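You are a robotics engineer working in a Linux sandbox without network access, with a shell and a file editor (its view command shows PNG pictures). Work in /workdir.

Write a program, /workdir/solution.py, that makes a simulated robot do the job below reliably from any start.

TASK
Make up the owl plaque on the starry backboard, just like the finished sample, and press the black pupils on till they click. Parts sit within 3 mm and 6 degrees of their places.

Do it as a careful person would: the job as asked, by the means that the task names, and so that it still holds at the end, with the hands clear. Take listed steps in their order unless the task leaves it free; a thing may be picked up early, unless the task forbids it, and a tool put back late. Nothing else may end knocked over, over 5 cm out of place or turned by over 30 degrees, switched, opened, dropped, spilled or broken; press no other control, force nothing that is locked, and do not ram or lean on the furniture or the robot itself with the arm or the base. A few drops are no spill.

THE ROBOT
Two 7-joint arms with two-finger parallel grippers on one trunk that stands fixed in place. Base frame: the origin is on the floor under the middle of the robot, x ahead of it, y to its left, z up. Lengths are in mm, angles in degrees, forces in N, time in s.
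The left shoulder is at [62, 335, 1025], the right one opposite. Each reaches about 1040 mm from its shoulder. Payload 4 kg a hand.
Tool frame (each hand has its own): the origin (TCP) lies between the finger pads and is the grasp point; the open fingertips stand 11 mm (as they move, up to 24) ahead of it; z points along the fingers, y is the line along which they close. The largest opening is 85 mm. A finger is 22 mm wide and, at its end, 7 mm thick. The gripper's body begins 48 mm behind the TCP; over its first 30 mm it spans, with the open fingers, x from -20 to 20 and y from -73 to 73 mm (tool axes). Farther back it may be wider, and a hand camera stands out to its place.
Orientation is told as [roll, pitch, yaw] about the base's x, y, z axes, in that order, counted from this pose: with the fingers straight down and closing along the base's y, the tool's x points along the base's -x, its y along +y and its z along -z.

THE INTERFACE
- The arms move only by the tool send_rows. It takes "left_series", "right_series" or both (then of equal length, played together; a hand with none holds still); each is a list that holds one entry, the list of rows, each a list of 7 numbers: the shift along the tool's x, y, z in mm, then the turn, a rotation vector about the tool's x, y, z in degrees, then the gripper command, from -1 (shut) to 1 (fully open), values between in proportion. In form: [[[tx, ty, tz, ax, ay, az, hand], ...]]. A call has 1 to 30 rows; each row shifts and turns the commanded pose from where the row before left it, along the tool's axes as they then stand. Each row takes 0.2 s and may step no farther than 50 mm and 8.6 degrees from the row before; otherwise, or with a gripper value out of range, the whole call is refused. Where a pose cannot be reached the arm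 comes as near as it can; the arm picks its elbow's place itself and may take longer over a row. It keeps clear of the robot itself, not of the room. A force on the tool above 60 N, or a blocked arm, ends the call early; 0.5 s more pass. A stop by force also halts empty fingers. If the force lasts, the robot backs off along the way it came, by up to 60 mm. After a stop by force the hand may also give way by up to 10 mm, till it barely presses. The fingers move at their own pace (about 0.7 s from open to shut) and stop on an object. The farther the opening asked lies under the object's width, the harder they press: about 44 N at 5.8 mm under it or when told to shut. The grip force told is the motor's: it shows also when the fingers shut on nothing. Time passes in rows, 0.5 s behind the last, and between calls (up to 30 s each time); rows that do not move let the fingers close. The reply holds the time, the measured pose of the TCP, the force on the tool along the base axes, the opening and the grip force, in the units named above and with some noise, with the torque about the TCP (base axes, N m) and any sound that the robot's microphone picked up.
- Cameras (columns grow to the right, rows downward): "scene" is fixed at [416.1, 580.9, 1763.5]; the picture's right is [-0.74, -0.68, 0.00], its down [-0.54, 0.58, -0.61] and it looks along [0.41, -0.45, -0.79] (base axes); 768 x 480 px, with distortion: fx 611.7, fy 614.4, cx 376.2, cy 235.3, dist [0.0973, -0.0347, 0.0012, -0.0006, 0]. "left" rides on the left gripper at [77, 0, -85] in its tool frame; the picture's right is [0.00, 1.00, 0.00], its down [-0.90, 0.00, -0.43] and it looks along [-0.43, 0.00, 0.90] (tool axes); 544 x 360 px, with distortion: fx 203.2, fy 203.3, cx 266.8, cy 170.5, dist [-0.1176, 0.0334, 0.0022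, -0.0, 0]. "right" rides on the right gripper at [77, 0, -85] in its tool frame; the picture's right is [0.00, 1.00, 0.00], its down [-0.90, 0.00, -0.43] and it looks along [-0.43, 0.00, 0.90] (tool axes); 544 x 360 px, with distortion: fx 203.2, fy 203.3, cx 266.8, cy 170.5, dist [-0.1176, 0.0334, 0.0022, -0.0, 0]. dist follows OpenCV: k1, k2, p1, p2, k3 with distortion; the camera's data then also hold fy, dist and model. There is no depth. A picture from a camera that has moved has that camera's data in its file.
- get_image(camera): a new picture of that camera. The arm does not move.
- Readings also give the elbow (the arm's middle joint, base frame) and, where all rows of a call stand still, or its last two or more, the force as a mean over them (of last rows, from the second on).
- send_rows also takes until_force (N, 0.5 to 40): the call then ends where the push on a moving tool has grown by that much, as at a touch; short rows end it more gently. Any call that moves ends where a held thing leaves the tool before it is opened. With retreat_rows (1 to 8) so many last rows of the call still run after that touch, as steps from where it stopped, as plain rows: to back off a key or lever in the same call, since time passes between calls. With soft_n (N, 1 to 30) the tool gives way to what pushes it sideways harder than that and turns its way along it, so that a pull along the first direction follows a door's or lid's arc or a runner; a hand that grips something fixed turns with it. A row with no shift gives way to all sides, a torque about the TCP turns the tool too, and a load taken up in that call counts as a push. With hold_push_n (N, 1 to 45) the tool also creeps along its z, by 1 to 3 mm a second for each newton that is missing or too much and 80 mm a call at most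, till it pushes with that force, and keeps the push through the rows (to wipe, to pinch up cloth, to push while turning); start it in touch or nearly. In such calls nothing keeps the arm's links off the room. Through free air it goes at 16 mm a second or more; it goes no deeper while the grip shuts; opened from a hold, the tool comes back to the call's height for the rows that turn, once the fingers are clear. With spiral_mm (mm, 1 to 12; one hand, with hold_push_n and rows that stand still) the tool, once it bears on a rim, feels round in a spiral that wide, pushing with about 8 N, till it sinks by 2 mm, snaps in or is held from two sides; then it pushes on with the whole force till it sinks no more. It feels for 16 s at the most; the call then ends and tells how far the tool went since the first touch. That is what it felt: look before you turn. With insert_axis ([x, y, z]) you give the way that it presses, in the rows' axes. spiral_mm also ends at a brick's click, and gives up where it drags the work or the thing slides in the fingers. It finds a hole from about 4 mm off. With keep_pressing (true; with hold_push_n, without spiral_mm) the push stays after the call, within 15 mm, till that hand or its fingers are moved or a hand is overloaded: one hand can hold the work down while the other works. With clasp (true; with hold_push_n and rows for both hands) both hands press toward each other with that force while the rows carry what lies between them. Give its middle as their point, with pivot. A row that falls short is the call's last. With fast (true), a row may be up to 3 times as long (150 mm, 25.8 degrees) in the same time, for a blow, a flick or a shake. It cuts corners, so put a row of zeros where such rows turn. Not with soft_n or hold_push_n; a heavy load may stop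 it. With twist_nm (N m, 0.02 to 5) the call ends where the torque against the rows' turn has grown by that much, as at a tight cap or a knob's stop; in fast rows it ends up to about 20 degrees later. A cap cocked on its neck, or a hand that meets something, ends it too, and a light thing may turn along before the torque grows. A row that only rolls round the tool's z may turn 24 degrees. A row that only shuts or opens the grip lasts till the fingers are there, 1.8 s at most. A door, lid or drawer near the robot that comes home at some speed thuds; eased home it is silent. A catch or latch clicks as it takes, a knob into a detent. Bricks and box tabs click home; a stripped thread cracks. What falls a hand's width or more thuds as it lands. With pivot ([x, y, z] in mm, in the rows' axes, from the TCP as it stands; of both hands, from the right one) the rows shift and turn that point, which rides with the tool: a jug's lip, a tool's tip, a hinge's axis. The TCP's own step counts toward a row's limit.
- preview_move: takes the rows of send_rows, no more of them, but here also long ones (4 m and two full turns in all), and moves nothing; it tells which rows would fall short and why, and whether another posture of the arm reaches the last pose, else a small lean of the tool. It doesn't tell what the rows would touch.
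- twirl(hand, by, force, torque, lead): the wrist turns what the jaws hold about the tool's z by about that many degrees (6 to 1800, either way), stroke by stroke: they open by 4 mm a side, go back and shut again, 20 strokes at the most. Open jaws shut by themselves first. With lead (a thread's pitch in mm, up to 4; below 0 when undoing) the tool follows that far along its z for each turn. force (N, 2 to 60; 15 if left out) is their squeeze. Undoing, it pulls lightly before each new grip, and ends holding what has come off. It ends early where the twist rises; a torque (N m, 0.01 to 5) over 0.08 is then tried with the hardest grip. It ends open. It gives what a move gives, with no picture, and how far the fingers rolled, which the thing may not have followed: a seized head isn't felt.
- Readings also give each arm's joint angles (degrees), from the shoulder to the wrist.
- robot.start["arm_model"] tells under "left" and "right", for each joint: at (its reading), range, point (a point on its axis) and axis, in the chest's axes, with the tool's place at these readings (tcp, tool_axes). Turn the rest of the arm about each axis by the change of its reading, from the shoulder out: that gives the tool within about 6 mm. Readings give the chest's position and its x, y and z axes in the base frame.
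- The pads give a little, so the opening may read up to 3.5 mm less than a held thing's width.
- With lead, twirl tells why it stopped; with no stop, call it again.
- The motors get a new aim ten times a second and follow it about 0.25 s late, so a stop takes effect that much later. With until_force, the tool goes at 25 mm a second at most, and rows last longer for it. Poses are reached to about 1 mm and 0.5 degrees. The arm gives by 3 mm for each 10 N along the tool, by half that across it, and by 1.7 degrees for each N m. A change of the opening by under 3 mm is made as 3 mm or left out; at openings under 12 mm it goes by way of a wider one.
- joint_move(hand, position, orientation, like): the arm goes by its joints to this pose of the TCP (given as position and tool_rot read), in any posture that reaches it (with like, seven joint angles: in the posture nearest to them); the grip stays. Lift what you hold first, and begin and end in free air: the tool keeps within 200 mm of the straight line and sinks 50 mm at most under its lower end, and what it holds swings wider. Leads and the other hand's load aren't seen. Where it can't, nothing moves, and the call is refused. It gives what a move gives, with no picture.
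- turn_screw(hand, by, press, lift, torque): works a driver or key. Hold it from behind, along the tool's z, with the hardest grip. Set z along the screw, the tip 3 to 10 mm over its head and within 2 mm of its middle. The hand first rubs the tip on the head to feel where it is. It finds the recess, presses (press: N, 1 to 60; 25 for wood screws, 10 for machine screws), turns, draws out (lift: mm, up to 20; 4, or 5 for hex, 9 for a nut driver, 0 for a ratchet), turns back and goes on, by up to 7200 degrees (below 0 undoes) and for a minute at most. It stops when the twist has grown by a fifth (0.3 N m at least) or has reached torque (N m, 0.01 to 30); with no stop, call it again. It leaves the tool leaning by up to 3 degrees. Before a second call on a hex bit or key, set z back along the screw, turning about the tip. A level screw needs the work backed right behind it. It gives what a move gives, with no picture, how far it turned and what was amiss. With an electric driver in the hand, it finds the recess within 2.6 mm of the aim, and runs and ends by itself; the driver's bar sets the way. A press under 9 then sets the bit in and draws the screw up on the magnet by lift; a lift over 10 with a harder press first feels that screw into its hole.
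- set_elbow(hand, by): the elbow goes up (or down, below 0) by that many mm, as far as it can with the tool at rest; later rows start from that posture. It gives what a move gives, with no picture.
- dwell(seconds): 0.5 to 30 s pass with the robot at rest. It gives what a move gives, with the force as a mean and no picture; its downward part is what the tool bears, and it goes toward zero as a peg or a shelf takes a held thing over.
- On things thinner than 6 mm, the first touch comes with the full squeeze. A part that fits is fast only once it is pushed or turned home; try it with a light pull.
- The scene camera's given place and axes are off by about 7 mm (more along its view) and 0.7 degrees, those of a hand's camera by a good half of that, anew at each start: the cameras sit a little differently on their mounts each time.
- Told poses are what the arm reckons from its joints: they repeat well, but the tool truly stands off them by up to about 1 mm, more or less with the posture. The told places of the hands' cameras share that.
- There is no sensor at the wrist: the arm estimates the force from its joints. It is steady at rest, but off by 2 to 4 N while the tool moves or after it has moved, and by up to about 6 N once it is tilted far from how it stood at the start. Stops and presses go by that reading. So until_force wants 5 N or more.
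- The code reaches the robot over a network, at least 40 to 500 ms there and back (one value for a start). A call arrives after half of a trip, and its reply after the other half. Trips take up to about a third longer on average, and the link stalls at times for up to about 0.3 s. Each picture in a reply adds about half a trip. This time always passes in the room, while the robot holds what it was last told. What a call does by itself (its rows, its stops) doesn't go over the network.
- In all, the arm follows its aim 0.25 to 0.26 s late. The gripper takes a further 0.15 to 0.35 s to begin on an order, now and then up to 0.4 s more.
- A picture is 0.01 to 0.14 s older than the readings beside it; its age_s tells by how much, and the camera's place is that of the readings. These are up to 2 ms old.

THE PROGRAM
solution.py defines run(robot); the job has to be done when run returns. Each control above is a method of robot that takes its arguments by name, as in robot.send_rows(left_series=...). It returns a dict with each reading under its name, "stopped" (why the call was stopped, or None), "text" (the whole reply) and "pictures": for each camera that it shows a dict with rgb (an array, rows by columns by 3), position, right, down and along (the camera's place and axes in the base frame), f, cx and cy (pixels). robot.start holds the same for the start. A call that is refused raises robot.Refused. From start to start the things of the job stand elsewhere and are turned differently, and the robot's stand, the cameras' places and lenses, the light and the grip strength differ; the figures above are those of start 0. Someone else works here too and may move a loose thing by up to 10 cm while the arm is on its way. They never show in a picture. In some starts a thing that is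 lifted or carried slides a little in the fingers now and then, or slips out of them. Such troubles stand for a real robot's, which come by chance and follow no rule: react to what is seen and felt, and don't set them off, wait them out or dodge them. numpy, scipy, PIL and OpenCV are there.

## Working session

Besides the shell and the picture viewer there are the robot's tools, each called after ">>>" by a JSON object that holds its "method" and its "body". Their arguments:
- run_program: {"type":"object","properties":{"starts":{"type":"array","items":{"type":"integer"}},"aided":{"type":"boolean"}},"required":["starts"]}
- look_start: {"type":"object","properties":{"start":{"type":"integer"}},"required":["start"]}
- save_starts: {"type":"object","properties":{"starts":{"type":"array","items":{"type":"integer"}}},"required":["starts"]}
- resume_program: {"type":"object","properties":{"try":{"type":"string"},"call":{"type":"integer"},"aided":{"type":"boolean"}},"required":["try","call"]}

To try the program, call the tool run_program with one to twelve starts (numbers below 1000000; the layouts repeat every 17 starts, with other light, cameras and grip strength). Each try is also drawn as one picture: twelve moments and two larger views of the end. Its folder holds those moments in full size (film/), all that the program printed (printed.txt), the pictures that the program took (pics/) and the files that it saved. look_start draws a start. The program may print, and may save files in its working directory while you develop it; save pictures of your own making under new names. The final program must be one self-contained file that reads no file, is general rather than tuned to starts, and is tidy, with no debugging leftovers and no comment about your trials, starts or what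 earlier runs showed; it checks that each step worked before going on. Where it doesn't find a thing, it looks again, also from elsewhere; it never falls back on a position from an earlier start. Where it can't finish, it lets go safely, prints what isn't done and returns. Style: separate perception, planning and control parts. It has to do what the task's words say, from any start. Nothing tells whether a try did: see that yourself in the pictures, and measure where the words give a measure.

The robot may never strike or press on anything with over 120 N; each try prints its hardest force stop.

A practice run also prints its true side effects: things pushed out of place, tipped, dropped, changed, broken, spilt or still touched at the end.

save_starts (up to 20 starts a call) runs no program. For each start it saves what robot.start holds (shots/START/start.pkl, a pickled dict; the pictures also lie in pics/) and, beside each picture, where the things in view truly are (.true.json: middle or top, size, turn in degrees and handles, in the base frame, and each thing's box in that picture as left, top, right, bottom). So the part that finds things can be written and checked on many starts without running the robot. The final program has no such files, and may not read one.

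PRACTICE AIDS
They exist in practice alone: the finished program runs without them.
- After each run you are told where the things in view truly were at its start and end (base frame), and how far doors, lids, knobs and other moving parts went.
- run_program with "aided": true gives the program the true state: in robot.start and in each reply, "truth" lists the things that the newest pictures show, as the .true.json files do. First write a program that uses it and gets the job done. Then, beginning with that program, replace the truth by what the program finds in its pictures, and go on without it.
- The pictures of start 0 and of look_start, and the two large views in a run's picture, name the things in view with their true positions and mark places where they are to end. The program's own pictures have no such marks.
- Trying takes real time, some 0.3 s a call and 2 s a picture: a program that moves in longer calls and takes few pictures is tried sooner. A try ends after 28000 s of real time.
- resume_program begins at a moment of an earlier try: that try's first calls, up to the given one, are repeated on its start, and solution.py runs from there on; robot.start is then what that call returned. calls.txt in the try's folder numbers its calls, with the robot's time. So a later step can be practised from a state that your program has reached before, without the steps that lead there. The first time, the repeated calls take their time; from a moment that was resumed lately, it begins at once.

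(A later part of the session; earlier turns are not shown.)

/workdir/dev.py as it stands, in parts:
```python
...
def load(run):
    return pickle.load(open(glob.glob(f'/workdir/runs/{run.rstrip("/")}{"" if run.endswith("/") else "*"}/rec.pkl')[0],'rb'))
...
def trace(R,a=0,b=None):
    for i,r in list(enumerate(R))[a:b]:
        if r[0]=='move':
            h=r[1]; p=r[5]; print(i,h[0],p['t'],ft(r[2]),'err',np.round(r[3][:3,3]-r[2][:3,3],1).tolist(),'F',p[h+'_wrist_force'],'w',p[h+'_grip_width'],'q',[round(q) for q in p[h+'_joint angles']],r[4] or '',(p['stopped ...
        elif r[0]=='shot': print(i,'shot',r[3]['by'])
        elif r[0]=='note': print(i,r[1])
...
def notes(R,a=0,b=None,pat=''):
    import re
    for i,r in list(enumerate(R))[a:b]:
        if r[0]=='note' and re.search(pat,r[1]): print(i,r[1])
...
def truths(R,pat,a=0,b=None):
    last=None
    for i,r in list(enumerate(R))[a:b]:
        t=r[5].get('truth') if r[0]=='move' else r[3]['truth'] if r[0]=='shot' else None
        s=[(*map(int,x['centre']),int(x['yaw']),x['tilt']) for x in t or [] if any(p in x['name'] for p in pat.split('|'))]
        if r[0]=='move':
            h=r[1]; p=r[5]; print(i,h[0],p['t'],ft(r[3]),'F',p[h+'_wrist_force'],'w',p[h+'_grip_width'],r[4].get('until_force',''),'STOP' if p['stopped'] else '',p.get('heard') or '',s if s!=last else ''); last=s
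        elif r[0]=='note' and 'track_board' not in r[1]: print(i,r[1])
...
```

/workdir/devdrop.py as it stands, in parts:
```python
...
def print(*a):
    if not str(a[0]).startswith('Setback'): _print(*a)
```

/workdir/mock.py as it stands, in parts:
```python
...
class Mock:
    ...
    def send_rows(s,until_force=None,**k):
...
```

View /workdir/v/a.png

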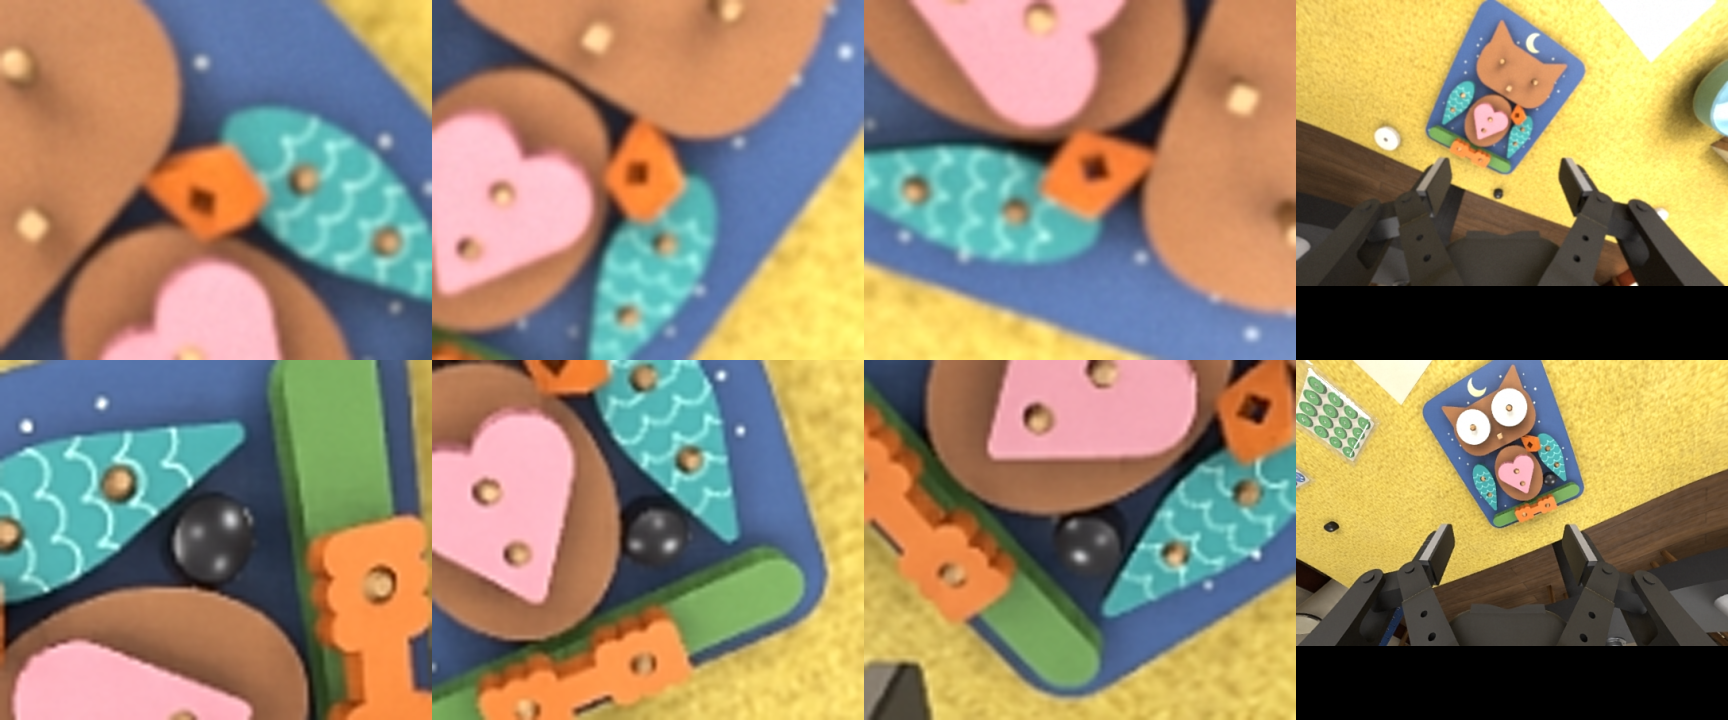

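```bash
cd /workdir && python3 -c "
from dev import *
R=load('015_start13/')
truths(R,'beak',379,384)
notes(R,384,445,'LOCATE|PLAN|SETB')
truths(R,'eye',454,545)
" | cut -c1-220
```

```text
379 DROP beak
380 SETBACK in seat: drop
381 r 482.7 [534.5, -11.1, 65.6, 56.2, 0.2] F [1.5, -0.4, 1.4] w 30.7    [(525, -81, 769, -150, 90)]
382 r 484.1 [534.4, -11.3, 85.6, 56.2, 0.2] F [1.2, -1.5, 0.9] w 30.7    
383 r 485.8 [533.9, -11.6, 120.9, 56.2, 0.2] F [1.2, -1.6, -0.4] w 85.3    
392 LOCATE beak near [531.6, -15.8, 0.0, 175.3]: [([518.4, -78.9, 0.3, -167.1], 0, 0.34), ([521.8, -75.4, 0.3, 113.1], 0, 0.32)]
401 LOCATE beak near [541.6, 31.6, 0.1, 176.1]: [([524.9, -75.7, 7.2, -14.4], 38, 0.48), ([525.0, -75.0, 9.3, 170.0], 40, 0.45)]
428 SETBACK in plan: there is no way to take the beak
435 LOCATE beak near [989.7, -757.5, 0.0, -76.3]: [([896.4, -873.0, 34.3, -73.1], 18, 0.75), ([898.9, -879.1, 28.2, 111.2], 17, 0.75)]
436 SETBACK in plan: there is no way to take the beak
443 LOCATE beak near [896.4, -873.0, 34.3, -73.1]: [([938.9, -834.9, 0.0, -98.0], 0, 0.74), ([894.1, -887.8, 31.8, -48.3], 27, 0.71)]
444 PLAN left eye disc right at [594.9, -300.1, 0.0, 0.1] w38 head/tilt [0.0, 0.0] cost 0.7 stop None
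454 DROP left eye disc
455 SETBACK in seat: drop
456 r 625.1 [560.8, -16.1, 66.7, 11.0, 0.8] F [0.3, -0.9, 2.4] w 51.9    [(512, 372, 764, 54, 0), (567, -88, 769, -148, 15)]
457 r 626.6 [560.6, -15.8, 87.3, 11.0, 0.8] F [1.4, 0.6, 1.0] w 51.9    
458 r 628.2 [560.6, -15.6, 122.2, 11.0, 0.8] F [0.7, 0.0, 1.9] w 85.3    
459 r 631.5 [530.3, 16.5, 109.7, -47.8, -0.1] F [1.3, 0.2, 0.2] w 85.3    
461 r 635.6 [522.6, -41.0, 129.5, 32.4, 0.1] F [-0.4, -0.3, 0.8] w 85.3    
463 r 639.7 [577.9, -58.5, 109.5, 112.6, 0.2] F [0.4, -0.5, 2.2] w 85.3    
467 LOCATE eye disc near [560.6, -16.8, 0.0, 11.0]: [([567.8, -87.3, 2.9, 0.1], 15, 0.97), ([567.8, -87.3, 2.9, 0.1], 15, 0.97)]
468 PLAN left eye disc right at [567.8, -87.3, 2.9, 0.1] w38 head/tilt [90.0, 15.0] cost 4.0 stop [514.0, -112.0, 0.0, -90.0]
469 r 643.7 [567.1, -93.2, 81.2, 90.0, 15.1] F [-0.2, 0.6, 2.7] w 85.3    
472   fit notice eye disc 0.96 d=[-0.0, 0.25, -0.06, -0.48, -0.34, -0.0]
473 PLAN left eye disc right at [567.8, -87.0, 2.9, 0.0] w38 head/tilt [90.0, 15.0] cost 3.3 stop [514.0, -112.0, 0.0, -90.0]
474 r 646.1 [567.1, -93.5, 44.6, 90.0, 14.7] F [0.8, -0.8, 1.0] w 53.9    
475 r 648.1 [566.4, -92.8, 26.1, 90.0, 14.7] F [0.3, -1.7, 1.8] w 53.9 6.0   
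476 r 649.6 [566.8, -93.4, 26.5, 90.1, 14.7] F [-0.2, -1.9, 2.1] w 36.8    [(512, 372, 764, 54, 0), (567, -88, 769, -149, 15)]
477 r 654.0 [513.8, -111.9, 42.3, 0.1, 0.1] F [0.9, 0.2, 3.1] w 36.8    [(512, 372, 764, 54, 0), (515, -112, 785, 122, 1)]
478 r 656.5 [513.9, -111.8, 32.4, 0.1, 0.1] F [-0.2, -0.5, 3.3] w 36.8 6.0 STOP  [(512, 372, 764, 54, 0), (515, -112, 774, 122, 1)]
479 r 658.2 [513.9, -111.8, 32.4, 0.1, 0.1] F [0.2, -0.3, 2.4] w 44.1    [(512, 372, 764, 54, 0), (515, -112, 770, 120, 17)]
480 r 659.7 [513.7, -111.8, 51.9, 0.1, 0.1] F [0.9, 0.0, 1.6] w 44.1    
481 r 661.3 [513.6, -112.1, 86.9, 0.1, 0.1] F [0.1, -1.2, 1.4] w 85.3    
482 PLAN left eye disc right at [514.1, -112.1, 0.0, -90.0] w38 head/tilt [30.0, 0.0] cost 0.7 stop None
483 r 664.1 [514.6, -111.5, 79.0, 29.9, 0.2] F [0.5, -0.7, 1.0] w 85.3    
485 SETBACK in approach: the eye disc is not where it was seen
486 r 668.2 [487.9, -75.8, 109.6, -53.9, 0.0] F [1.1, -0.7, 1.7] w 85.3    
488 r 672.3 [473.4, -132.0, 130.3, 26.1, -0.1] F [1.2, 0.4, 1.5] w 85.3    
490 r 676.4 [526.9, -154.7, 110.4, 106.1, 0.1] F [0.6, -0.1, 0.0] w 85.3    
494 LOCATE eye disc near [514.1, -112.1, 0.0, -90.0]: [([514.9, -110.2, 4.6, -0.8], 19, 0.98), ([514.9, -110.2, 4.5, -0.6], 19, 0.98)]
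495 PLAN left eye disc right at [514.9, -110.2, 4.6, -0.8] w38 head/tilt [89.0, 18.0] cost 3.9 stop [514.0, -112.0, 0.0, -90.0]
496 r 680.2 [515.6, -118.3, 83.0, 89.1, 18.4] F [-0.2, 0.3, 1.5] w 85.3    
499   fit notice eye disc 0.96 d=[0.5, -0.39, -0.27, -0.67, -0.55, -0.0]
500 PLAN left eye disc right at [515.4, -110.5, 4.2, -1.0] w38 head/tilt [89.0, 18.0] cost 3.2 stop [514.0, -112.0, 0.0, -90.0]
501 r 682.6 [516.7, -117.7, 44.0, 89.1, 17.9] F [0.2, 1.1, 2.3] w 54.5    
502 r 684.4 [516.3, -117.9, 27.3, 89.1, 17.9] F [0.9, 0.3, 1.4] w 54.5 6.0   
503 r 685.9 [516.3, -118.1, 27.3, 89.1, 17.9] F [1.3, 0.5, 0.9] w 35.1    [(512, 372, 764, 54, 0), (516, -112, 770, 113, 17)]
504 r 690.4 [513.6, -111.5, 43.0, 0.0, 0.1] F [2.8, -0.1, 2.3] w 35.1    [(512, 372, 764, 54, 0), (514, -112, 784, 23, 1)]
505 r 692.9 [514.0, -111.5, 32.4, 0.0, 0.1] F [0.3, -1.3, 3.2] w 35.1 6.0 STOP  [(512, 372, 764, 54, 0), (514, -112, 774, 23, 1)]
506 r 694.1 [514.3, -112.4, 32.4, 0.0, 0.1] F [1.0, -0.9, 3.2] w 42.3    [(512, 372, 764, 54, 0), (514, -113, 769, 22, 17)]
507 r 695.6 [514.0, -111.7, 52.9, 0.0, 0.2] F [-0.8, -1.5, 1.2] w 42.3    
508 r 697.2 [513.6, -111.8, 87.3, 0.0, 0.1] F [1.0, -0.7, 0.4] w 85.3    
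509 PLAN left eye disc right at [514.2, -111.5, 0.0, -90.1] w38 head/tilt [30.0, 0.0] cost 0.7 stop None
510 r 700.0 [514.5, -111.8, 78.7, 29.7, 0.1] F [-1.1, -0.2, 2.6] w 85.3    
512 SETBACK in approach: the eye disc is not where it was seen
513 r 704.2 [487.1, -75.2, 110.7, -53.6, -0.2] F [1.4, -1.7, 2.3] w 85.3    
515 r 708.0 [474.1, -131.0, 129.1, 26.1, 0.0] F [1.5, -1.4, 2.1] w 85.3    
517 r 712.1 [526.6, -155.3, 110.4, 105.8, 0.0] F [-0.2, 1.0, 1.6] w 85.3    
521 LOCATE eye disc near [514.2, -111.5, 0.0, -90.1]: [([514.7, -110.6, 4.4, 0.3], 18, 0.96), ([514.8, -110.6, 4.3, 0.1], 18, 0.96)]
522 PLAN right eye disc right at [514.7, -110.6, 4.4, 0.3] w38 head/tilt [76.0, 18.0] cost 3.9 stop [514.0, -112.0, 0.0, -60.0]
523 r 716.4 [513.7, -118.6, 82.6, 76.0, 17.5] F [1.0, 0.9, 0.8] w 85.3    
526   fit notice eye disc 0.93 d=[0.36, -0.63, -0.01, -0.77, 0.5, -0.01]
527 PLAN right eye disc right at [515.1, -111.2, 4.2, 0.4] w38 head/tilt [90.0, 17.0] cost 3.9 stop [514.0, -112.0, 0.0, -60.0]
528 r 719.4 [515.1, -117.7, 82.3, 90.3, 17.3] F [1.3, -0.9, 3.2] w 85.3    
531   fit notice eye disc 0.95 d=[0.11, 0.09, -0.4, 0.02, -0.33, -0.0]
532 PLAN right eye disc right at [515.2, -111.0, 3.8, 0.3] w38 head/tilt [90.0, 17.0] cost 3.2 stop [514.0, -112.0, 0.0, -60.0]
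533 r 721.9 [514.9, -118.0, 45.3, 90.3, 17.3] F [1.0, -1.2, 1.2] w 54.5    
534 r 724.0 [514.8, -118.3, 26.2, 90.3, 17.3] F [1.7, -0.3, 0.9] w 54.5 6.0   
535 r 725.0 [515.3, -118.0, 27.8, 90.3, 17.3] F [1.7, -0.3, 0.4] w 54.5    
536 r 726.5 [515.2, -118.0, 27.6, 90.3, 17.3] F [1.7, -0.3, 0.5] w 35.1    [(512, 372, 764, 54, 0), (515, -113, 769, 21, 16)]
537 r 730.1 [514.2, -112.0, 43.0, 30.2, 0.1] F [0.6, -2.0, 1.9] w 35.1    [(512, 372, 764, 54, 0), (514, -112, 784, -38, 2)]
538 r 732.5 [514.5, -112.3, 32.9, 30.3, 0.1] F [0.9, -1.8, 3.9] w 35.1 6.0 STOP  [(512, 372, 764, 54, 0), (515, -112, 774, -38, 2)]
539 r 733.7 [514.5, -112.4, 32.8, 30.2, 0.1] F [1.0, -1.7, 2.8] w 42.3    [(512, 372, 764, 54, 0), (514, -112, 769, -37, 17)]
540 r 735.2 [514.8, -112.3, 52.9, 30.2, 0.1] F [0.7, -0.4, 1.3] w 42.3    
541 r 737.3 [514.5, -112.6, 87.5, 30.3, 0.1] F [1.4, 0.5, 0.9] w 85.3    
542 PLAN right eye disc right at [514.2, -112.4, 0.0, -59.6] w38 head/tilt [30.0, 0.0] cost 0.7 stop None
543 r 739.5 [513.9, -112.4, 79.3, 30.3, 0.1] F [1.9, -0.7, 2.6] w 85.3    
```

```bash
cd /workdir && python3 -c "
from dev import *
R=load('015_start13/')
truths(R,'pupil',925,1010)
print('...')
truths(R,'pupil',1095,1165)
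" | cut -c1-220
```

```text
925 DROP left pupil
926 SETBACK in seat: drop
927 r 1273.8 [558.5, -17.0, 70.3, 26.0, 0.1] F [2.0, 0.4, 2.2] w 32.5    [(540, 446, 766, -22, 0), (545, -93, 766, 157, 180)]
928 r 1275.3 [559.3, -17.2, 91.0, 26.0, 0.2] F [1.2, -0.8, 1.8] w 32.5    
929 r 1277.0 [559.3, -17.6, 125.8, 25.9, 0.1] F [1.3, -0.1, 1.7] w 85.3    
930 r 1280.6 [527.3, 16.1, 109.7, -47.6, -0.1] F [1.0, -0.8, 3.4] w 85.3    
932 r 1284.7 [520.2, -42.1, 130.0, 32.4, -0.1] F [1.2, -0.2, 1.8] w 85.3    
934 r 1288.8 [575.2, -58.7, 110.5, 112.3, -0.1] F [1.1, 0.2, 1.9] w 85.3    
938 LOCATE pupil-down near [557.9, -17.5, 0.0, 25.9]: [([545.8, -93.8, -0.0, -13.3], 0, 1.0), ([545.8, -93.8, 0.0, -4.1], 0, 0.99)]
939 PLAN left pupil left at [540.9, 445.4, 0.0, -3.0] w18 head/tilt [12.0, 0.0] cost 1.0 stop None
940 r 1299.8 [379.9, -480.0, 290.0, -0.1, 0.2] F [1.3, 0.4, 2.3] w 85.3    
941 l 1302.8 [540.4, 445.2, 80.4, 11.9, -0.0] F [0.8, 0.1, 0.7] w 84.7    
943 PLAN left pupil left at [541.0, 445.8, 0.0, -0.9] w18 head/tilt [14.0, 0.0] cost 0.0 stop None
944 l 1305.1 [541.0, 445.8, 43.4, 14.2, -0.0] F [1.3, 0.8, 0.0] w 33.9    
945 l 1306.9 [541.4, 445.3, 25.8, 14.2, 0.0] F [-0.5, 0.2, -1.2] w 33.9 6.0   
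946 l 1308.3 [541.5, 445.3, 25.8, 14.2, 0.0] F [-0.4, 0.3, -1.2] w 17.7    [(540, 445, 766, -21, 1), (545, -93, 766, 157, 180)]
949   fit see_grip pupil 0.98 d=[-0.31, -0.01, 0.09, 0.0, 0.01, -0.0]
950 l 1314.4 [558.6, -17.1, 62.9, -33.9, 0.2] F [0.8, 0.5, 0.0] w 17.7    [(557, -16, 804, -66, 1), (545, -93, 766, 157, 180)]
953   fit check_grip pupil 0.98 d=[-0.24, -0.07, -0.08, -0.02, -0.03, 0.0]
955   fit check_grip pupil 0.95 d=[-0.17, -0.07, -0.38, -0.02, -2.48, 0.0]
958 l 1315.8 [560.1, -19.0, 62.0, -34.4, 0.6] F [1.2, 0.1, 0.6] w 17.7    [(559, -18, 803, -67, 1), (545, -93, 766, 157, 180)]
959 l 1316.9 [559.3, -20.5, 62.2, -34.4, 0.2] F [1.0, 0.6, -0.8] w 17.7    [(558, -19, 803, -67, 1), (545, -93, 766, 157, 180)]
960 l 1318.0 [560.0, -18.2, 61.1, -34.4, 0.5] F [1.5, -0.2, 0.0] w 17.7    [(559, -17, 802, -67, 1), (545, -93, 766, 157, 180)]
961 l 1319.0 [559.1, -19.4, 60.9, -34.4, 0.5] F [1.2, -0.7, 0.0] w 17.7    [(558, -18, 802, -67, 1), (545, -93, 766, 157, 180)]
962 l 1320.9 [559.2, -19.1, 54.7, -34.4, 0.5] F [-0.7, 0.6, 0.8] w 17.7 6.0 STOP  [(558, -18, 795, -67, 1), (545, -93, 766, 157, 180)]
963 ENGAGE left pupil left True misses [] at [-0.2, 0.2, 2.2] rel 0.0
964 l 1323.0 [559.5, -19.1, 53.3, -34.5, 0.5] F [-0.6, 0.1, 0.4] w 17.7 14 STOP snap [(559, -18, 794, -67, 0), (545, -93, 766, 157, 180)]
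965 DRIVE left pupil True at [0.1, 0.2, 0.8] click
966 l 1324.4 [559.6, -19.1, 53.4, -34.4, 0.5] F [-0.1, -0.3, -0.3] w 24.4    
967 l 1325.8 [559.2, -19.7, 72.9, -34.5, 0.5] F [0.4, 0.1, -0.3] w 24.4    
968 l 1327.5 [559.3, -19.3, 108.1, -34.5, 0.5] F [0.7, 1.5, 0.2] w 85.3    
972 SEATED left pupil 0.3
973 PLAN right pupil right at [545.8, -93.8, 0.0, -13.3] w18 head/tilt [77.0, -16.0] cost 3.5 stop None
974 l 1332.6 [379.9, 478.6, 292.1, -0.0, -0.1] F [1.2, 1.0, 0.1] w 85.3    
975 r 1336.7 [546.9, -86.1, 82.9, 76.9, -15.8] F [1.1, -0.6, 1.2] w 85.3    
978   fit notice pupil 1.00 d=[-0.38, 0.04, -0.41, -0.65, 0.35, 0.0]
979 PLAN right pupil right at [545.5, -93.7, -0.4, -13.3] w18 head/tilt [77.0, -17.0] cost 2.5 stop None
980 r 1338.7 [547.6, -87.0, 45.3, 76.7, -16.7] F [1.6, 1.2, 2.4] w 34.5    
981 r 1339.8 [547.3, -85.8, 45.2, 76.7, -16.7] F [1.4, 1.0, 1.9] w 34.5    
982 r 1341.7 [547.4, -85.9, 34.2, 76.7, -16.7] F [0.0, 0.4, 2.0] w 34.5 6.0 STOP  
983 SETBACK in pick: the fingers met something over the pupil
984 r 1343.0 [547.4, -85.9, 34.2, 76.7, -16.7] F [0.3, 0.7, 0.4] w 41.5    
985 r 1344.4 [546.8, -86.0, 53.8, 76.7, -16.7] F [-0.7, -0.3, 1.0] w 41.5    
986 r 1346.1 [547.0, -86.1, 88.8, 76.7, -16.7] F [1.3, 0.1, 1.6] w 84.7    
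987 PLAN right pupil right at [545.5, -93.7, -0.4, -13.3] w18 head/tilt [77.0, -17.0] cost 3.2 stop None
988 r 1348.1 [547.7, -86.4, 82.4, 76.7, -16.7] F [1.7, -0.1, 2.1] w 84.7    
991   fit notice pupil 1.00 d=[-0.12, -0.4, -0.23, -0.35, -0.58, 0.01]
992 PLAN right pupil right at [545.3, -94.0, -0.6, -13.3] w18 head/tilt [77.0, -17.0] cost 2.5 stop None
993 r 1350.2 [546.6, -87.0, 44.8, 76.4, -16.9] F [0.9, -0.2, 2.4] w 33.6    
994 r 1352.1 [546.7, -86.3, 34.4, 76.3, -16.9] F [0.9, -1.2, 3.7] w 33.6 6.0 STOP  
995 SETBACK in pick: the fingers met something over the pupil
996 r 1353.3 [546.7, -86.3, 34.4, 76.3, -16.9] F [1.1, -1.2, 2.6] w 40.9    
997 r 1354.8 [546.7, -86.0, 54.6, 76.4, -16.9] F [1.9, 0.4, 0.6] w 40.9    
998 r 1356.4 [547.0, -86.0, 89.4, 76.5, -16.9] F [0.9, 0.2, 1.5] w 85.3    
999 PLAN right pupil right at [545.3, -94.0, -0.6, -13.3] w18 head/tilt [77.0, -17.0] cost 3.2 stop None
1000 r 1358.4 [546.6, -86.3, 81.4, 76.5, -16.9] F [0.7, -0.7, 3.0] w 85.3    
1003   fit notice pupil 1.00 d=[0.46, -0.33, -0.21, -0.23, -0.46, 0.02]
1004 PLAN right pupil right at [545.6, -94.5, -0.8, -13.3] w18 head/tilt [92.0, -17.0] cost 3.2 stop None
1005 r 1360.9 [545.6, -86.5, 82.7, 91.9, -17.3] F [1.8, -1.0, 1.6] w 85.3    
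1008   fit notice pupil 1.00 d=[-0.0, -0.15, -0.25, -0.17, 0.19, 0.0]
1009 PLAN right pupil right at [545.6, -94.6, -1.1, -13.3] w18 head/tilt [-73.0, -15.0] cost 3.4 stop None
...
1095   fit notice pupil 1.00 d=[0.19, -0.25, -0.24, -0.38, -0.03, 0.0]
1096 PLAN right pupil right at [545.5, -94.6, -1.0, -13.3] w18 head/tilt [-73.0, -14.0] cost 3.4 stop None
1097 r 1448.9 [547.9, -100.0, 82.3, -73.1, -13.6] F [0.1, 1.6, 0.6] w 85.3    [(559, -18, 794, -67, 0), (545, -93, 766, 157, 180)]
1100   fit notice pupil 1.00 d=[-1.55, 1.68, 1.01, -0.52, 0.37, -0.0]
1101 PLAN right pupil right at [544.4, -92.6, -0.1, -13.3] w18 head/tilt [77.0, -19.0] cost 3.2 stop None
1102 r 1455.0 [546.6, -84.4, 82.5, 76.7, -18.8] F [1.7, 0.7, 1.0] w 85.3    
1105   fit notice pupil 1.00 d=[1.14, -1.07, -0.08, 0.35, 0.49, -0.03]
1106 PLAN right pupil right at [545.2, -93.9, -0.1, -13.4] w18 head/tilt [77.0, -19.0] cost 2.5 stop None
1107 r 1457.1 [546.6, -85.4, 44.7, 76.7, -18.7] F [0.9, -0.7, 3.9] w 34.5    
1108 r 1458.1 [547.5, -86.4, 46.1, 76.2, -18.5] F [0.5, -0.2, 3.2] w 34.5    
1109 r 1460.2 [547.7, -85.8, 27.5, 76.2, -18.5] F [2.2, -0.9, 2.6] w 34.5 6.0   
1110 r 1461.6 [547.8, -85.8, 27.6, 76.2, -18.5] F [2.0, -1.0, 1.9] w 18.0    [(559, -18, 794, -67, 0), (546, -94, 767, 156, 175)]
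1111 r 1463.9 [538.6, -129.4, 46.8, 82.5, -16.1] F [2.9, 0.3, 0.9] w 18.0    [(559, -18, 794, -67, 0), (538, -137, 786, 162, 174)]
1112 r 1467.0 [535.1, -158.3, 41.3, 82.4, 66.0] F [-1.9, 1.9, -1.1] w 18.0    [(559, -18, 794, -67, 0), (538, -139, 791, 166, 95)]
1113 r 1469.4 [535.7, -158.1, 21.3, 82.5, 65.9] F [-1.1, 1.8, -0.6] w 18.0 6.0   [(559, -18, 794, -67, 0), (538, -139, 770, 167, 95)]
1114 r 1470.7 [535.6, -158.2, 21.3, 82.5, 65.9] F [-1.1, 1.8, -0.5] w 24.9    [(559, -18, 794, -67, 0), (538, -140, 769, 169, 90)]
1115 r 1472.7 [535.0, -158.1, 51.1, 82.5, 65.9] F [-2.4, 2.2, 1.5] w 24.9    
1116 r 1475.7 [538.7, -128.8, 77.8, 82.6, -15.8] F [1.5, -0.8, 1.6] w 24.9    
1117 r 1482.2 [514.6, -94.0, 110.3, -57.0, 0.1] F [0.4, -0.9, 0.6] w 85.3    
1119 r 1486.3 [496.9, -148.5, 129.8, 23.0, 0.0] F [1.2, 0.2, 2.6] w 85.3    
1121 r 1490.4 [548.8, -175.8, 109.6, 103.1, -0.4] F [0.9, 0.3, 1.5] w 85.3    
1125 LOCATE pupil-side near [538.8, -131.5, 0.0, -7.3]: [([538.6, -139.9, -0.3, 78.3], 0, 0.97), ([538.6, -139.9, -0.3, 78.4], 0, 0.97)]
1126 FLIP done
1127 PLAN right pupil right at [538.6, -139.9, 0.0, 78.3] w18 head/tilt [78.0, -16.0] cost 4.2 stop None
1128 r 1499.1 [540.2, -132.3, 85.3, 78.2, -15.8] F [0.3, 0.3, 2.6] w 85.3    
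1131   fit notice pupil 0.99 d=[0.15, -0.08, -0.39, 0.0, -2.1, 0.13]
1132 PLAN right pupil right at [538.7, -139.8, -0.4, 78.4] w18 head/tilt [78.0, -14.0] cost 3.5 stop None
1133 r 1501.0 [539.6, -134.2, 47.1, 78.1, -14.1] F [2.8, 0.4, 0.3] w 34.5    
1134 r 1503.0 [539.7, -134.4, 29.9, 78.1, -14.1] F [2.9, 0.7, 0.8] w 34.5 6.0   
1135 r 1504.3 [539.9, -134.2, 30.2, 78.2, -14.1] F [2.9, 0.9, 0.9] w 17.7    [(559, -18, 794, -67, 0), (539, -141, 769, 169, 89)]
1136 r 1506.4 [538.8, -129.2, 47.4, 82.6, -15.8] F [4.0, 0.3, 0.7] w 17.7    [(559, -18, 794, -67, 0), (538, -137, 786, 173, 91)]
1137 r 1509.5 [535.1, -158.2, 41.3, 82.4, 66.0] F [-2.1, 1.3, 0.0] w 17.7    [(559, -18, 794, -67, 0), (538, -139, 791, -177, 9)]
1138 r 1511.9 [535.1, -158.2, 21.5, 82.5, 66.0] F [-2.5, 1.3, -0.5] w 17.7 6.0   [(559, -18, 794, -67, 0), (538, -139, 771, -177, 9)]
1139 r 1513.4 [535.1, -158.2, 21.5, 82.5, 66.0] F [-2.6, 1.3, -0.4] w 24.4    [(559, -18, 794, -67, 0), (538, -140, 766, -175, 0)]
1140 r 1515.5 [535.1, -157.7, 50.9, 82.4, 66.0] F [-2.1, 2.2, -0.3] w 24.4    
1141 r 1518.6 [539.2, -130.0, 78.3, 82.6, -15.7] F [1.6, 0.8, 2.8] w 24.4    
1142 r 1525.1 [513.7, -91.6, 109.3, -56.8, 0.1] F [0.7, -1.1, 1.9] w 85.3    
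1144 r 1529.2 [497.6, -146.7, 129.9, 22.8, -0.2] F [0.9, 1.1, 2.4] w 85.3    
1146 r 1533.2 [549.0, -172.8, 111.1, 103.2, -0.3] F [-0.4, 0.5, 2.4] w 85.3    
1150 LOCATE pupil near [538.8, -129.3, 0.0, 83.1]: [([538.7, -140.0, -0.6, 2.1], 0, 0.98), ([538.7, -140.0, -0.6, -2.8], 0, 0.97)]
1151 FLIP done
1152 PLAN right pupil right at [538.7, -140.0, 0.0, 2.1] w18 head/tilt [17.0, 0.0] cost 0.7 stop None
1153 r 1543.8 [538.4, -139.7, 79.4, 17.2, 0.1] F [2.7, 0.8, 3.1] w 85.3    
1155 PLAN right pupil right at [538.9, -140.2, 0.0, 0.8] w18 head/tilt [16.0, 0.0] cost 0.0 stop None
1156 r 1546.0 [539.3, -140.0, 44.0, 15.7, -0.2] F [0.7, -0.9, 0.9] w 33.6    
1157 r 1548.0 [539.0, -140.5, 26.1, 15.7, -0.2] F [1.5, 1.1, 2.3] w 33.6 6.0   
1158 r 1549.5 [539.0, -140.5, 26.0, 15.7, -0.2] F [1.5, 1.1, 2.3] w 17.7    [(559, -18, 794, -67, 0), (538, -141, 766, -175, 0)]
1161   fit see_grip pupil 1.00 d=[-0.27, -0.28, 0.05, 0.0, 0.01, 0.13]
1162 DROP right pupil
1163 SETBACK in seat: drop
1164 r 1553.9 [514.8, -12.2, 65.4, 40.7, -0.1] F [3.0, -1.2, 2.3] w 32.8    [(559, -18, 794, -67, 0), (597, -108, 769, 67, 85)]
```

```bash
cd /workdir && cp -r src src_v3 && cat devtail.py | head -60 && grep -n "" runs/015_start16/calls.txt | sed -n '1,3p' && awk '$0 ~ /65[0-9]\.|66[0-9]\./' runs/015_start16/calls.txt | cut -c1-160 | head; python3 -c "
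import pickle
s=pickle.load(open('shots/16/start.pkl','rb')); print(s['arm_model']['left']); print(s.keys())"
```

```text
# ---- dev only ----
import pickle as _pk, time as _time, traceback as _tb
_REC=[]; _run=run; _JOB=[]
def _fmt(T): return np.round([*T[:3,3],yaw_of(T)],1).tolist()
def _note(*a):
    print(*a); _REC.append(('note',' '.join(map(str,a))))
_shoot=Arm.shoot
def _shoot2(self):
    r=self.robot.get_image(camera=self.side); s=(r['pictures'][self.side],self.opening)
    import inspect
    _REC.append(('shot',self.side,s,dict(told_mount=self.told_mount,mount=self.mount,table=self.table_height,pose=self.pose,by=[f.function for f in inspect.stack()[1:4]],truth=r.get('truth'),scene=_snap())))
    return s
Arm.shoot=_shoot2
def _snap():
    if not _JOB: return None
    s=_JOB[0].scene
    return dict(board=s.board,loose=[(_kn(p.kind),p.pose) for p in s.loose],seated=[(p.name,p.pose) for p in s.seated])
_follow=Arm.follow
def _follow2(self,poses,**o):
    r=_follow(self,poses,**o)
    _REC.append(('move',self.side,poses[-1],self.pose,o,{k:v for k,v in self.reply.items() if k not in('pictures','arm_model')}))
    return r
Arm.follow=_follow2
_init=Job.__init__
def _init2(self,robot): _init(self,robot); _JOB.append(self)
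Job.__init__=_init2
exec(open('/workdir/devhooks.py').read())
def run(robot):
    t0=_time.process_time()
    try: _run(robot)
    except Exception: print(_tb.format_exc()[-500:])
    finally:
        j=_JOB[0]; _REC.append(('end',_snap(),j.scene.bare.values,j.scene.clutter.values,{h:(a.told_mount,a.mount,a.table_height) for h,a in j.arms.items()}))
        _pk.dump(_REC,open('rec.pkl','wb')); print('cpu %.0f s, sim %.0f s, %d pictures'%(_time.process_time()-t0,max(a.reply['t'] for a in j.arms.values()),sum(r[0]=='shot' for r in _REC)))
1:1 1.1 s send_rows
2:2 2.4 s send_rows
3:3 8.9 s send_rows
295 652.2 s send_rows
296 652.6 s get_image
297 656.9 s send_rows
298 657.3 s get_image
299 660.9 s send_rows
300 664.8 s send_rows
301 665.2 s get_image
302 667.7 s send_rows
{'at': [-8.95, 19.85, -48.19, 83.93, 14.76, 82.8, 140.63], 'range': [[-175.0, 175.0], [-126.0, 126.0], [-175.0, 175.0], [2.0, 145.0], [-175.0, 175.0], [-117.0, 117.0], [-175.0, 175.0]], 'point': [[60.0, 330.0, -128.4], [59.2, 335.3, 0.0], [128.8, 352.7, 197.9], [195.6, 358.9, 397.4], [351.6, 222.8, 372.8], [432.7, 156.0, 359.5], [432.5, 155.8, 192.0]], 'axis': [[0.0, 0.0, -1.0], [-0.1556, 0.9878, 0.0], [0.3355, 0.0528, 0.9406], [0.5888, 0.7676, -0.2531], [0.7667, -0.6296, -0.1257], [0.6346, 0.7729, -0.0004], [-0.0004, -0.0001, -1.0]], 'slides': [False, False, False, False, False, False, False], 'tcp': [432.5, 155.8, 50.0], 'tool_axes': [[-1.0, 0.0003, 0.0004], [0.0003, 1.0, -0.0001], [-0.0004, -0.0001, -1.0]]}
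dict_keys(['stopped', 'text', 't', 'left_position', 'left_tool_rot', 'left_wrist_force', 'left_torque', 'left_grip_width', 'left_grip_force', 'left_joint angles', 'left_elbow', 'right_position', 'right_tool_rot', 'right_wrist_force', 'right_torque', 'right_grip_width', 'right_grip_force', 'right_joint angles', 'right_elbow', 'chest position', 'chest axes', 'pictures', 'arm_model'])
```

```bash
cd /workdir && cat > solution.py <<'E'
import numpy as np
def run(robot):
    def show(r): print(r['t'],r['left_position'],r['left_tool_rot'],r['left_joint angles'],r['left_elbow'],r['stopped'])
    r=robot.start; show(r)
    r=robot.send_rows(left_series=[[[0,0,-20,0,0,0,1]]*9]); show(r)
    for pos,rot in (([380,480,1050],[0,0,0]),([450,200,1100],[0,0,0])):
        try:
            r=robot.joint_move(hand='left',position=pos,orientation=rot,like=[-30,20,-40,90,15,75,0]); show(r); print(r['text'][:600]); break
        except robot.Refused as e: print('refused',e)
E
python3 -c "
from dev import *
R=load('015_start16/')
trace(R,0,4)
import glob
lo=[]
for d in sorted(glob.glob('runs/01[2-4]_*')):
    R=load(d[5:]+'/'); q=np.array([r[5][r[1]+'_joint angles'] for r in R if r[0]=='move']); print(d[5:],'q6',q[:,5].min(),q[:,5].max(),'|q3|',abs(q[:,2]).max(),'|q5|',abs(q[:,4]).max(),'|q7|',abs(q[:,6]).max())
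"|cut -c1-200
```

```text
0 l 1.1 [432.5, 155.9, 314.9, -180.0, 0.0] err [0.0, 0.1, 0.0] F [0.1, 0.0, 0.0] w 85.1 q [-9, 20, -48, 84, 15, 83, 141]   
1 r 2.4 [504.4, -202.0, 289.4, -180.0, 0.0] err [0.1, 0.1, 0.0] F [0.1, -0.2, 0.3] w 85.1 q [-16, 31, -55, 78, 25, 84, 143]   
2 r 8.9 [380.0, -480.0, 290.0, 0.0, 0.0] err [-0.1, 0.1, -0.4] F [2.0, 0.3, -0.3] w 85.1 q [-38, 7, -14, 98, 2, 74, 23]   
3 l 15.5 [380.0, 480.0, 290.0, 0.0, 0.0] err [0.2, -0.5, -0.4] F [-1.8, -1.5, -1.4] w 85.1 q [-32, 7, -8, 98, 1, 75, 24]   
012_start1 q6 34.7 89.3 |q3| 68.1 |q5| 42.8 |q7| 149.2
012_start10 q6 32.2 89.9 |q3| 78.3 |q5| 48.2 |q7| 143.2
012_start11 q6 41.2 92.2 |q3| 81.8 |q5| 99.8 |q7| 147.4
012_start12 q6 41.4 86.7 |q3| 49.4 |q5| 41.0 |q7| 153.5
012_start14 q6 32.0 79.6 |q3| 51.9 |q5| 31.1 |q7| 153.8
012_start15 q6 31.5 88.1 |q3| 84.5 |q5| 48.1 |q7| 144.4
012_start2 q6 32.0 87.1 |q3| 87.6 |q5| 54.7 |q7| 139.9
012_start3 q6 28.4 89.4 |q3| 91.7 |q5| 62.1 |q7| 140.9
012_start4 q6 34.8 92.3 |q3| 82.4 |q5| 48.7 |q7| 147.5
012_start5 q6 27.9 81.8 |q3| 54.6 |q5| 44.2 |q7| 144.1
012_start7 q6 37.8 90.7 |q3| 79.5 |q5| 51.8 |q7| 145.1
012_start9 q6 32.9 89.3 |q3| 91.1 |q5| 48.8 |q7| 141.2Traceback (most recent call last):
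  File "<string>", line 8, in <module>
    R=load(d[5:]+'/'); q=np.array([r[5][r[1]+'_joint angles'] for r in R if r[0]=='move']); print(d[5:],'q6',q[:,5].min(),q[:,5].max(),'|q3|',abs(q[:,2]).max(),'|q5|',abs(q[:,4]).max(),'|q7|',abs(q[:,6]).max())
  File "/workdir/dev.py", line 33, in load
    return pickle.load(open(glob.glob(f'/workdir/runs/{run.rstrip("/")}{"" if run.endswith("/") else "*"}/rec.pkl')[0],'rb'))
                            ~~~~~~~~~~~~~~~~~~~~~~~~~~~~~~~~~~~~~~~~~~~~~~~~~~~~~~~~~~~~~~~~~~~~~~~~~~~~~~~~~~~~~~~^^^
IndexError: list index out of range
```

>>> {"method": "resume_program", "body": {"try": "015_start16", "call": 295}}

```text
start 16: the program ran to its end; ended at 669 s after 2 calls; force stops 0; side effects: none; picture: runs/016_start16/film.png
truly, at the start (base frame, mm): starry backboard middle [600.0, 80.0, 777.0], turned -90.0 degrees; wooden branch middle [687.0, 436.0, 764.0], turned -92.0 degrees; wooden owl body middle [647.0, 224.0, 764.0], turned -72.0 degrees; wooden owl head middle [654.0, -104.0, 770.0], turned 109.0 degrees; wooden owl wing middle [644.0, 324.0, 764.0], turned 111.0 degrees; wooden owl wing middle [544.0, -152.0, 764.0], turned -48.0 degrees; wooden owl feet middle [582.0, -253.0, 764.0], turned 163.0 degrees; wooden heart middle [456.0, 310.0, 764.0], turned -35.0 degrees; wooden owl beak middle [526.0, -35.0, 764.0], turned 170.0 degrees; wooden eye disc middle [556.0, 226.0, 764.0], turned 90.0 degrees; wooden eye disc middle [462.0, 130.0, 764.0], turned 18.0 degrees; pupil button middle [526.0, 498.0, 766.0], turned 22.0 degrees; pupil button middle [623.0, -206.0, 766.0], turned 80.0 degrees; finished owl sample middle [776.0, -350.0, 856.0], turned -117.0 degrees; weighing bowl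 middle [785.0, -170.0, 783.0], turned -90.0 degrees
truly, at the end (base frame, mm): starry backboard middle [603.0, 76.0, 777.0], turned -89.0 degrees; wooden branch middle [523.0, 75.0, 773.0], turned -90.0 degrees; wooden owl body middle [575.0, 75.0, 773.0], turned -90.0 degrees; wooden owl head middle [652.0, 76.0, 779.0], turned -89.0 degrees; wooden owl wing middle [575.0, 29.0, 773.0], turned -82.0 degrees; wooden owl wing middle [575.0, 122.0, 773.0], turned -98.0 degrees; wooden owl feet middle [522.0, 76.0, 782.0], turned 91.0 degrees; wooden heart middle [574.0, 75.0, 782.0], turned -89.0 degrees; wooden owl beak middle [560.0, -15.0, 769.0], turned 137.0 degrees; wooden eye disc middle [556.0, 226.0, 764.0], turned 90.0 degrees; wooden eye disc middle [462.0, 130.0, 764.0], turned 18.0 degrees; pupil button middle [526.0, 498.0, 766.0], turned 22.0 degrees; pupil button middle [623.0, -206.0, 766.0], turned 80.0 degrees
652.2 [464.0, 30.0, 870.2] [0.1, 0.0, 57.6] [54.4, 38.3, 29.0, 90.3, 159.1, -57.0, -76.6] [218.1, 120.0, 1353.0] None
654.9 [463.2, 30.6, 1050.2] [-0.1, 0.0, 57.7] [56.3, 28.7, 34.2, 71.5, 164.3, -84.3, -81.6] [179.1, 163.2, 1391.8] None
668.7 [380.6, 479.8, 1049.7] [0.1, -0.2, -0.1] [-148.3, -21.2, -98.6, 97.2, -21.3, 80.0, -127.1] [188.1, 235.9, 1415.1] None
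t: 668.7
left_position: [380.6, 479.8, 1049.7]
left_tool_rot: [0.1, -0.2, -0.1]
left_wrist_force: [-0.2, -1.6, 0.5]
left_torque: [0.35, -0.17, -0.03]
left_grip_width: 85.1
left_grip_force: 0.1
left_joint angles: [-148.3, -21.2, -98.6, 97.2, -21.3, 80.0, -127.1]
left_elbow: [188.1, 235.9, 1415.1]
right_position: [377.6, -479.5, 1048.3]
right_tool_rot: [0.0, 0.2, 179.9]
right_wrist_force: [1.6, 0.7, 1.8]
right_torque: [-0.13, 0.27, 0.02]
right_grip_width: 85.1
right_grip_force: 0.1
right_joint angles: [-29.4, 6.6, -4.5, 99.1, 0.5, 74.2, 24.7]
right_elbow: [99.1, -357.8, 1443.0]
chest position: [
```

```bash
cd /workdir && cat > solution.py <<'E'
import numpy as np
def run(robot):
    def show(r): print(r['t'],r['left_position'],r['left_tool_rot'],r['left_joint angles'],r['left_elbow'],r['stopped'])
    r=robot.start; show(r)
    r=robot.send_rows(left_series=[[[0,0,-20,0,0,0,1]]*9]); show(r)
    for pos,rot in (([380,480,1050],[0,0,180]),([450,200,1100],[0,0,180])):
        try:
            r=robot.joint_move(hand='left',position=pos,orientation=rot,like=[-32,7,-8,98,1,75,24]); show(r); break
        except robot.Refused as e: print('refused',e)
E
```

```text
(no output)
```

>>> {"method": "resume_program", "body": {"try": "015_start16", "call": 299}}

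```text
start 16: the program ran to its end; ended at 675 s after 2 calls; force stops 0; side effects: none; picture: runs/017_start16/film.png
truly, at the start (base frame, mm): starry backboard middle [600.0, 80.0, 777.0], turned -90.0 degrees; wooden branch middle [687.0, 436.0, 764.0], turned -92.0 degrees; wooden owl body middle [647.0, 224.0, 764.0], turned -72.0 degrees; wooden owl head middle [654.0, -104.0, 770.0], turned 109.0 degrees; wooden owl wing middle [644.0, 324.0, 764.0], turned 111.0 degrees; wooden owl wing middle [544.0, -152.0, 764.0], turned -48.0 degrees; wooden owl feet middle [582.0, -253.0, 764.0], turned 163.0 degrees; wooden heart middle [456.0, 310.0, 764.0], turned -35.0 degrees; wooden owl beak middle [526.0, -35.0, 764.0], turned 170.0 degrees; wooden eye disc middle [556.0, 226.0, 764.0], turned 90.0 degrees; wooden eye disc middle [462.0, 130.0, 764.0], turned 18.0 degrees; pupil button middle [526.0, 498.0, 766.0], turned 22.0 degrees; pupil button middle [623.0, -206.0, 766.0], turned 80.0 degrees; finished owl sample middle [776.0, -350.0, 856.0], turned -117.0 degrees; weighing bowl middle [785.0, -170.0, 783.0], turned -90.0 degrees
truly, at the end (base frame, mm): starry backboard middle [603.0, 76.0, 777.0], turned -89.0 degrees; wooden branch middle [523.0, 75.0, 773.0], turned -90.0 degrees; wooden owl body middle [575.0, 75.0, 773.0], turned -90.0 degrees; wooden owl head middle [652.0, 76.0, 779.0], turned -89.0 degrees; wooden owl wing middle [575.0, 29.0, 773.0], turned -82.0 degrees; wooden owl wing middle [575.0, 122.0, 773.0], turned -98.0 degrees; wooden owl feet middle [522.0, 76.0, 782.0], turned 91.0 degrees; wooden heart middle [574.0, 75.0, 782.0], turned -89.0 degrees; wooden owl beak middle [560.0, -15.0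, 769.0], turned 137.0 degrees; wooden eye disc middle [556.0, 226.0, 764.0], turned 90.0 degrees; wooden eye disc middle [462.0, 130.0, 764.0], turned 18.0 degrees; pupil button middle [526.0, 498.0, 766.0], turned 22.0 degrees; pupil button middle [623.0, -206.0, 766.0], turned 80.0 degrees
660.9 [404.3, -13.6, 875.8] [0.2, 0.1, -170.1] [82.3, 86.2, 117.8, 94.6, 96.5, -117.2, -175.2] [131.0, -84.8, 1047.0] None
662.4 [403.8, -11.2, 926.4] [0.4, 0.0, -170.2] [82.3, 79.4, 118.2, 91.1, 102.1, -117.4, -175.5] [130.1, -78.9, 1097.1] None
675.2 [380.2, 480.6, 1049.9] [-0.3, 0.0, 179.8] [-30.9, 7.0, -6.5, 98.4, 1.1, 74.6, 24.3] [101.2, 361.0, 1442.0] None
```

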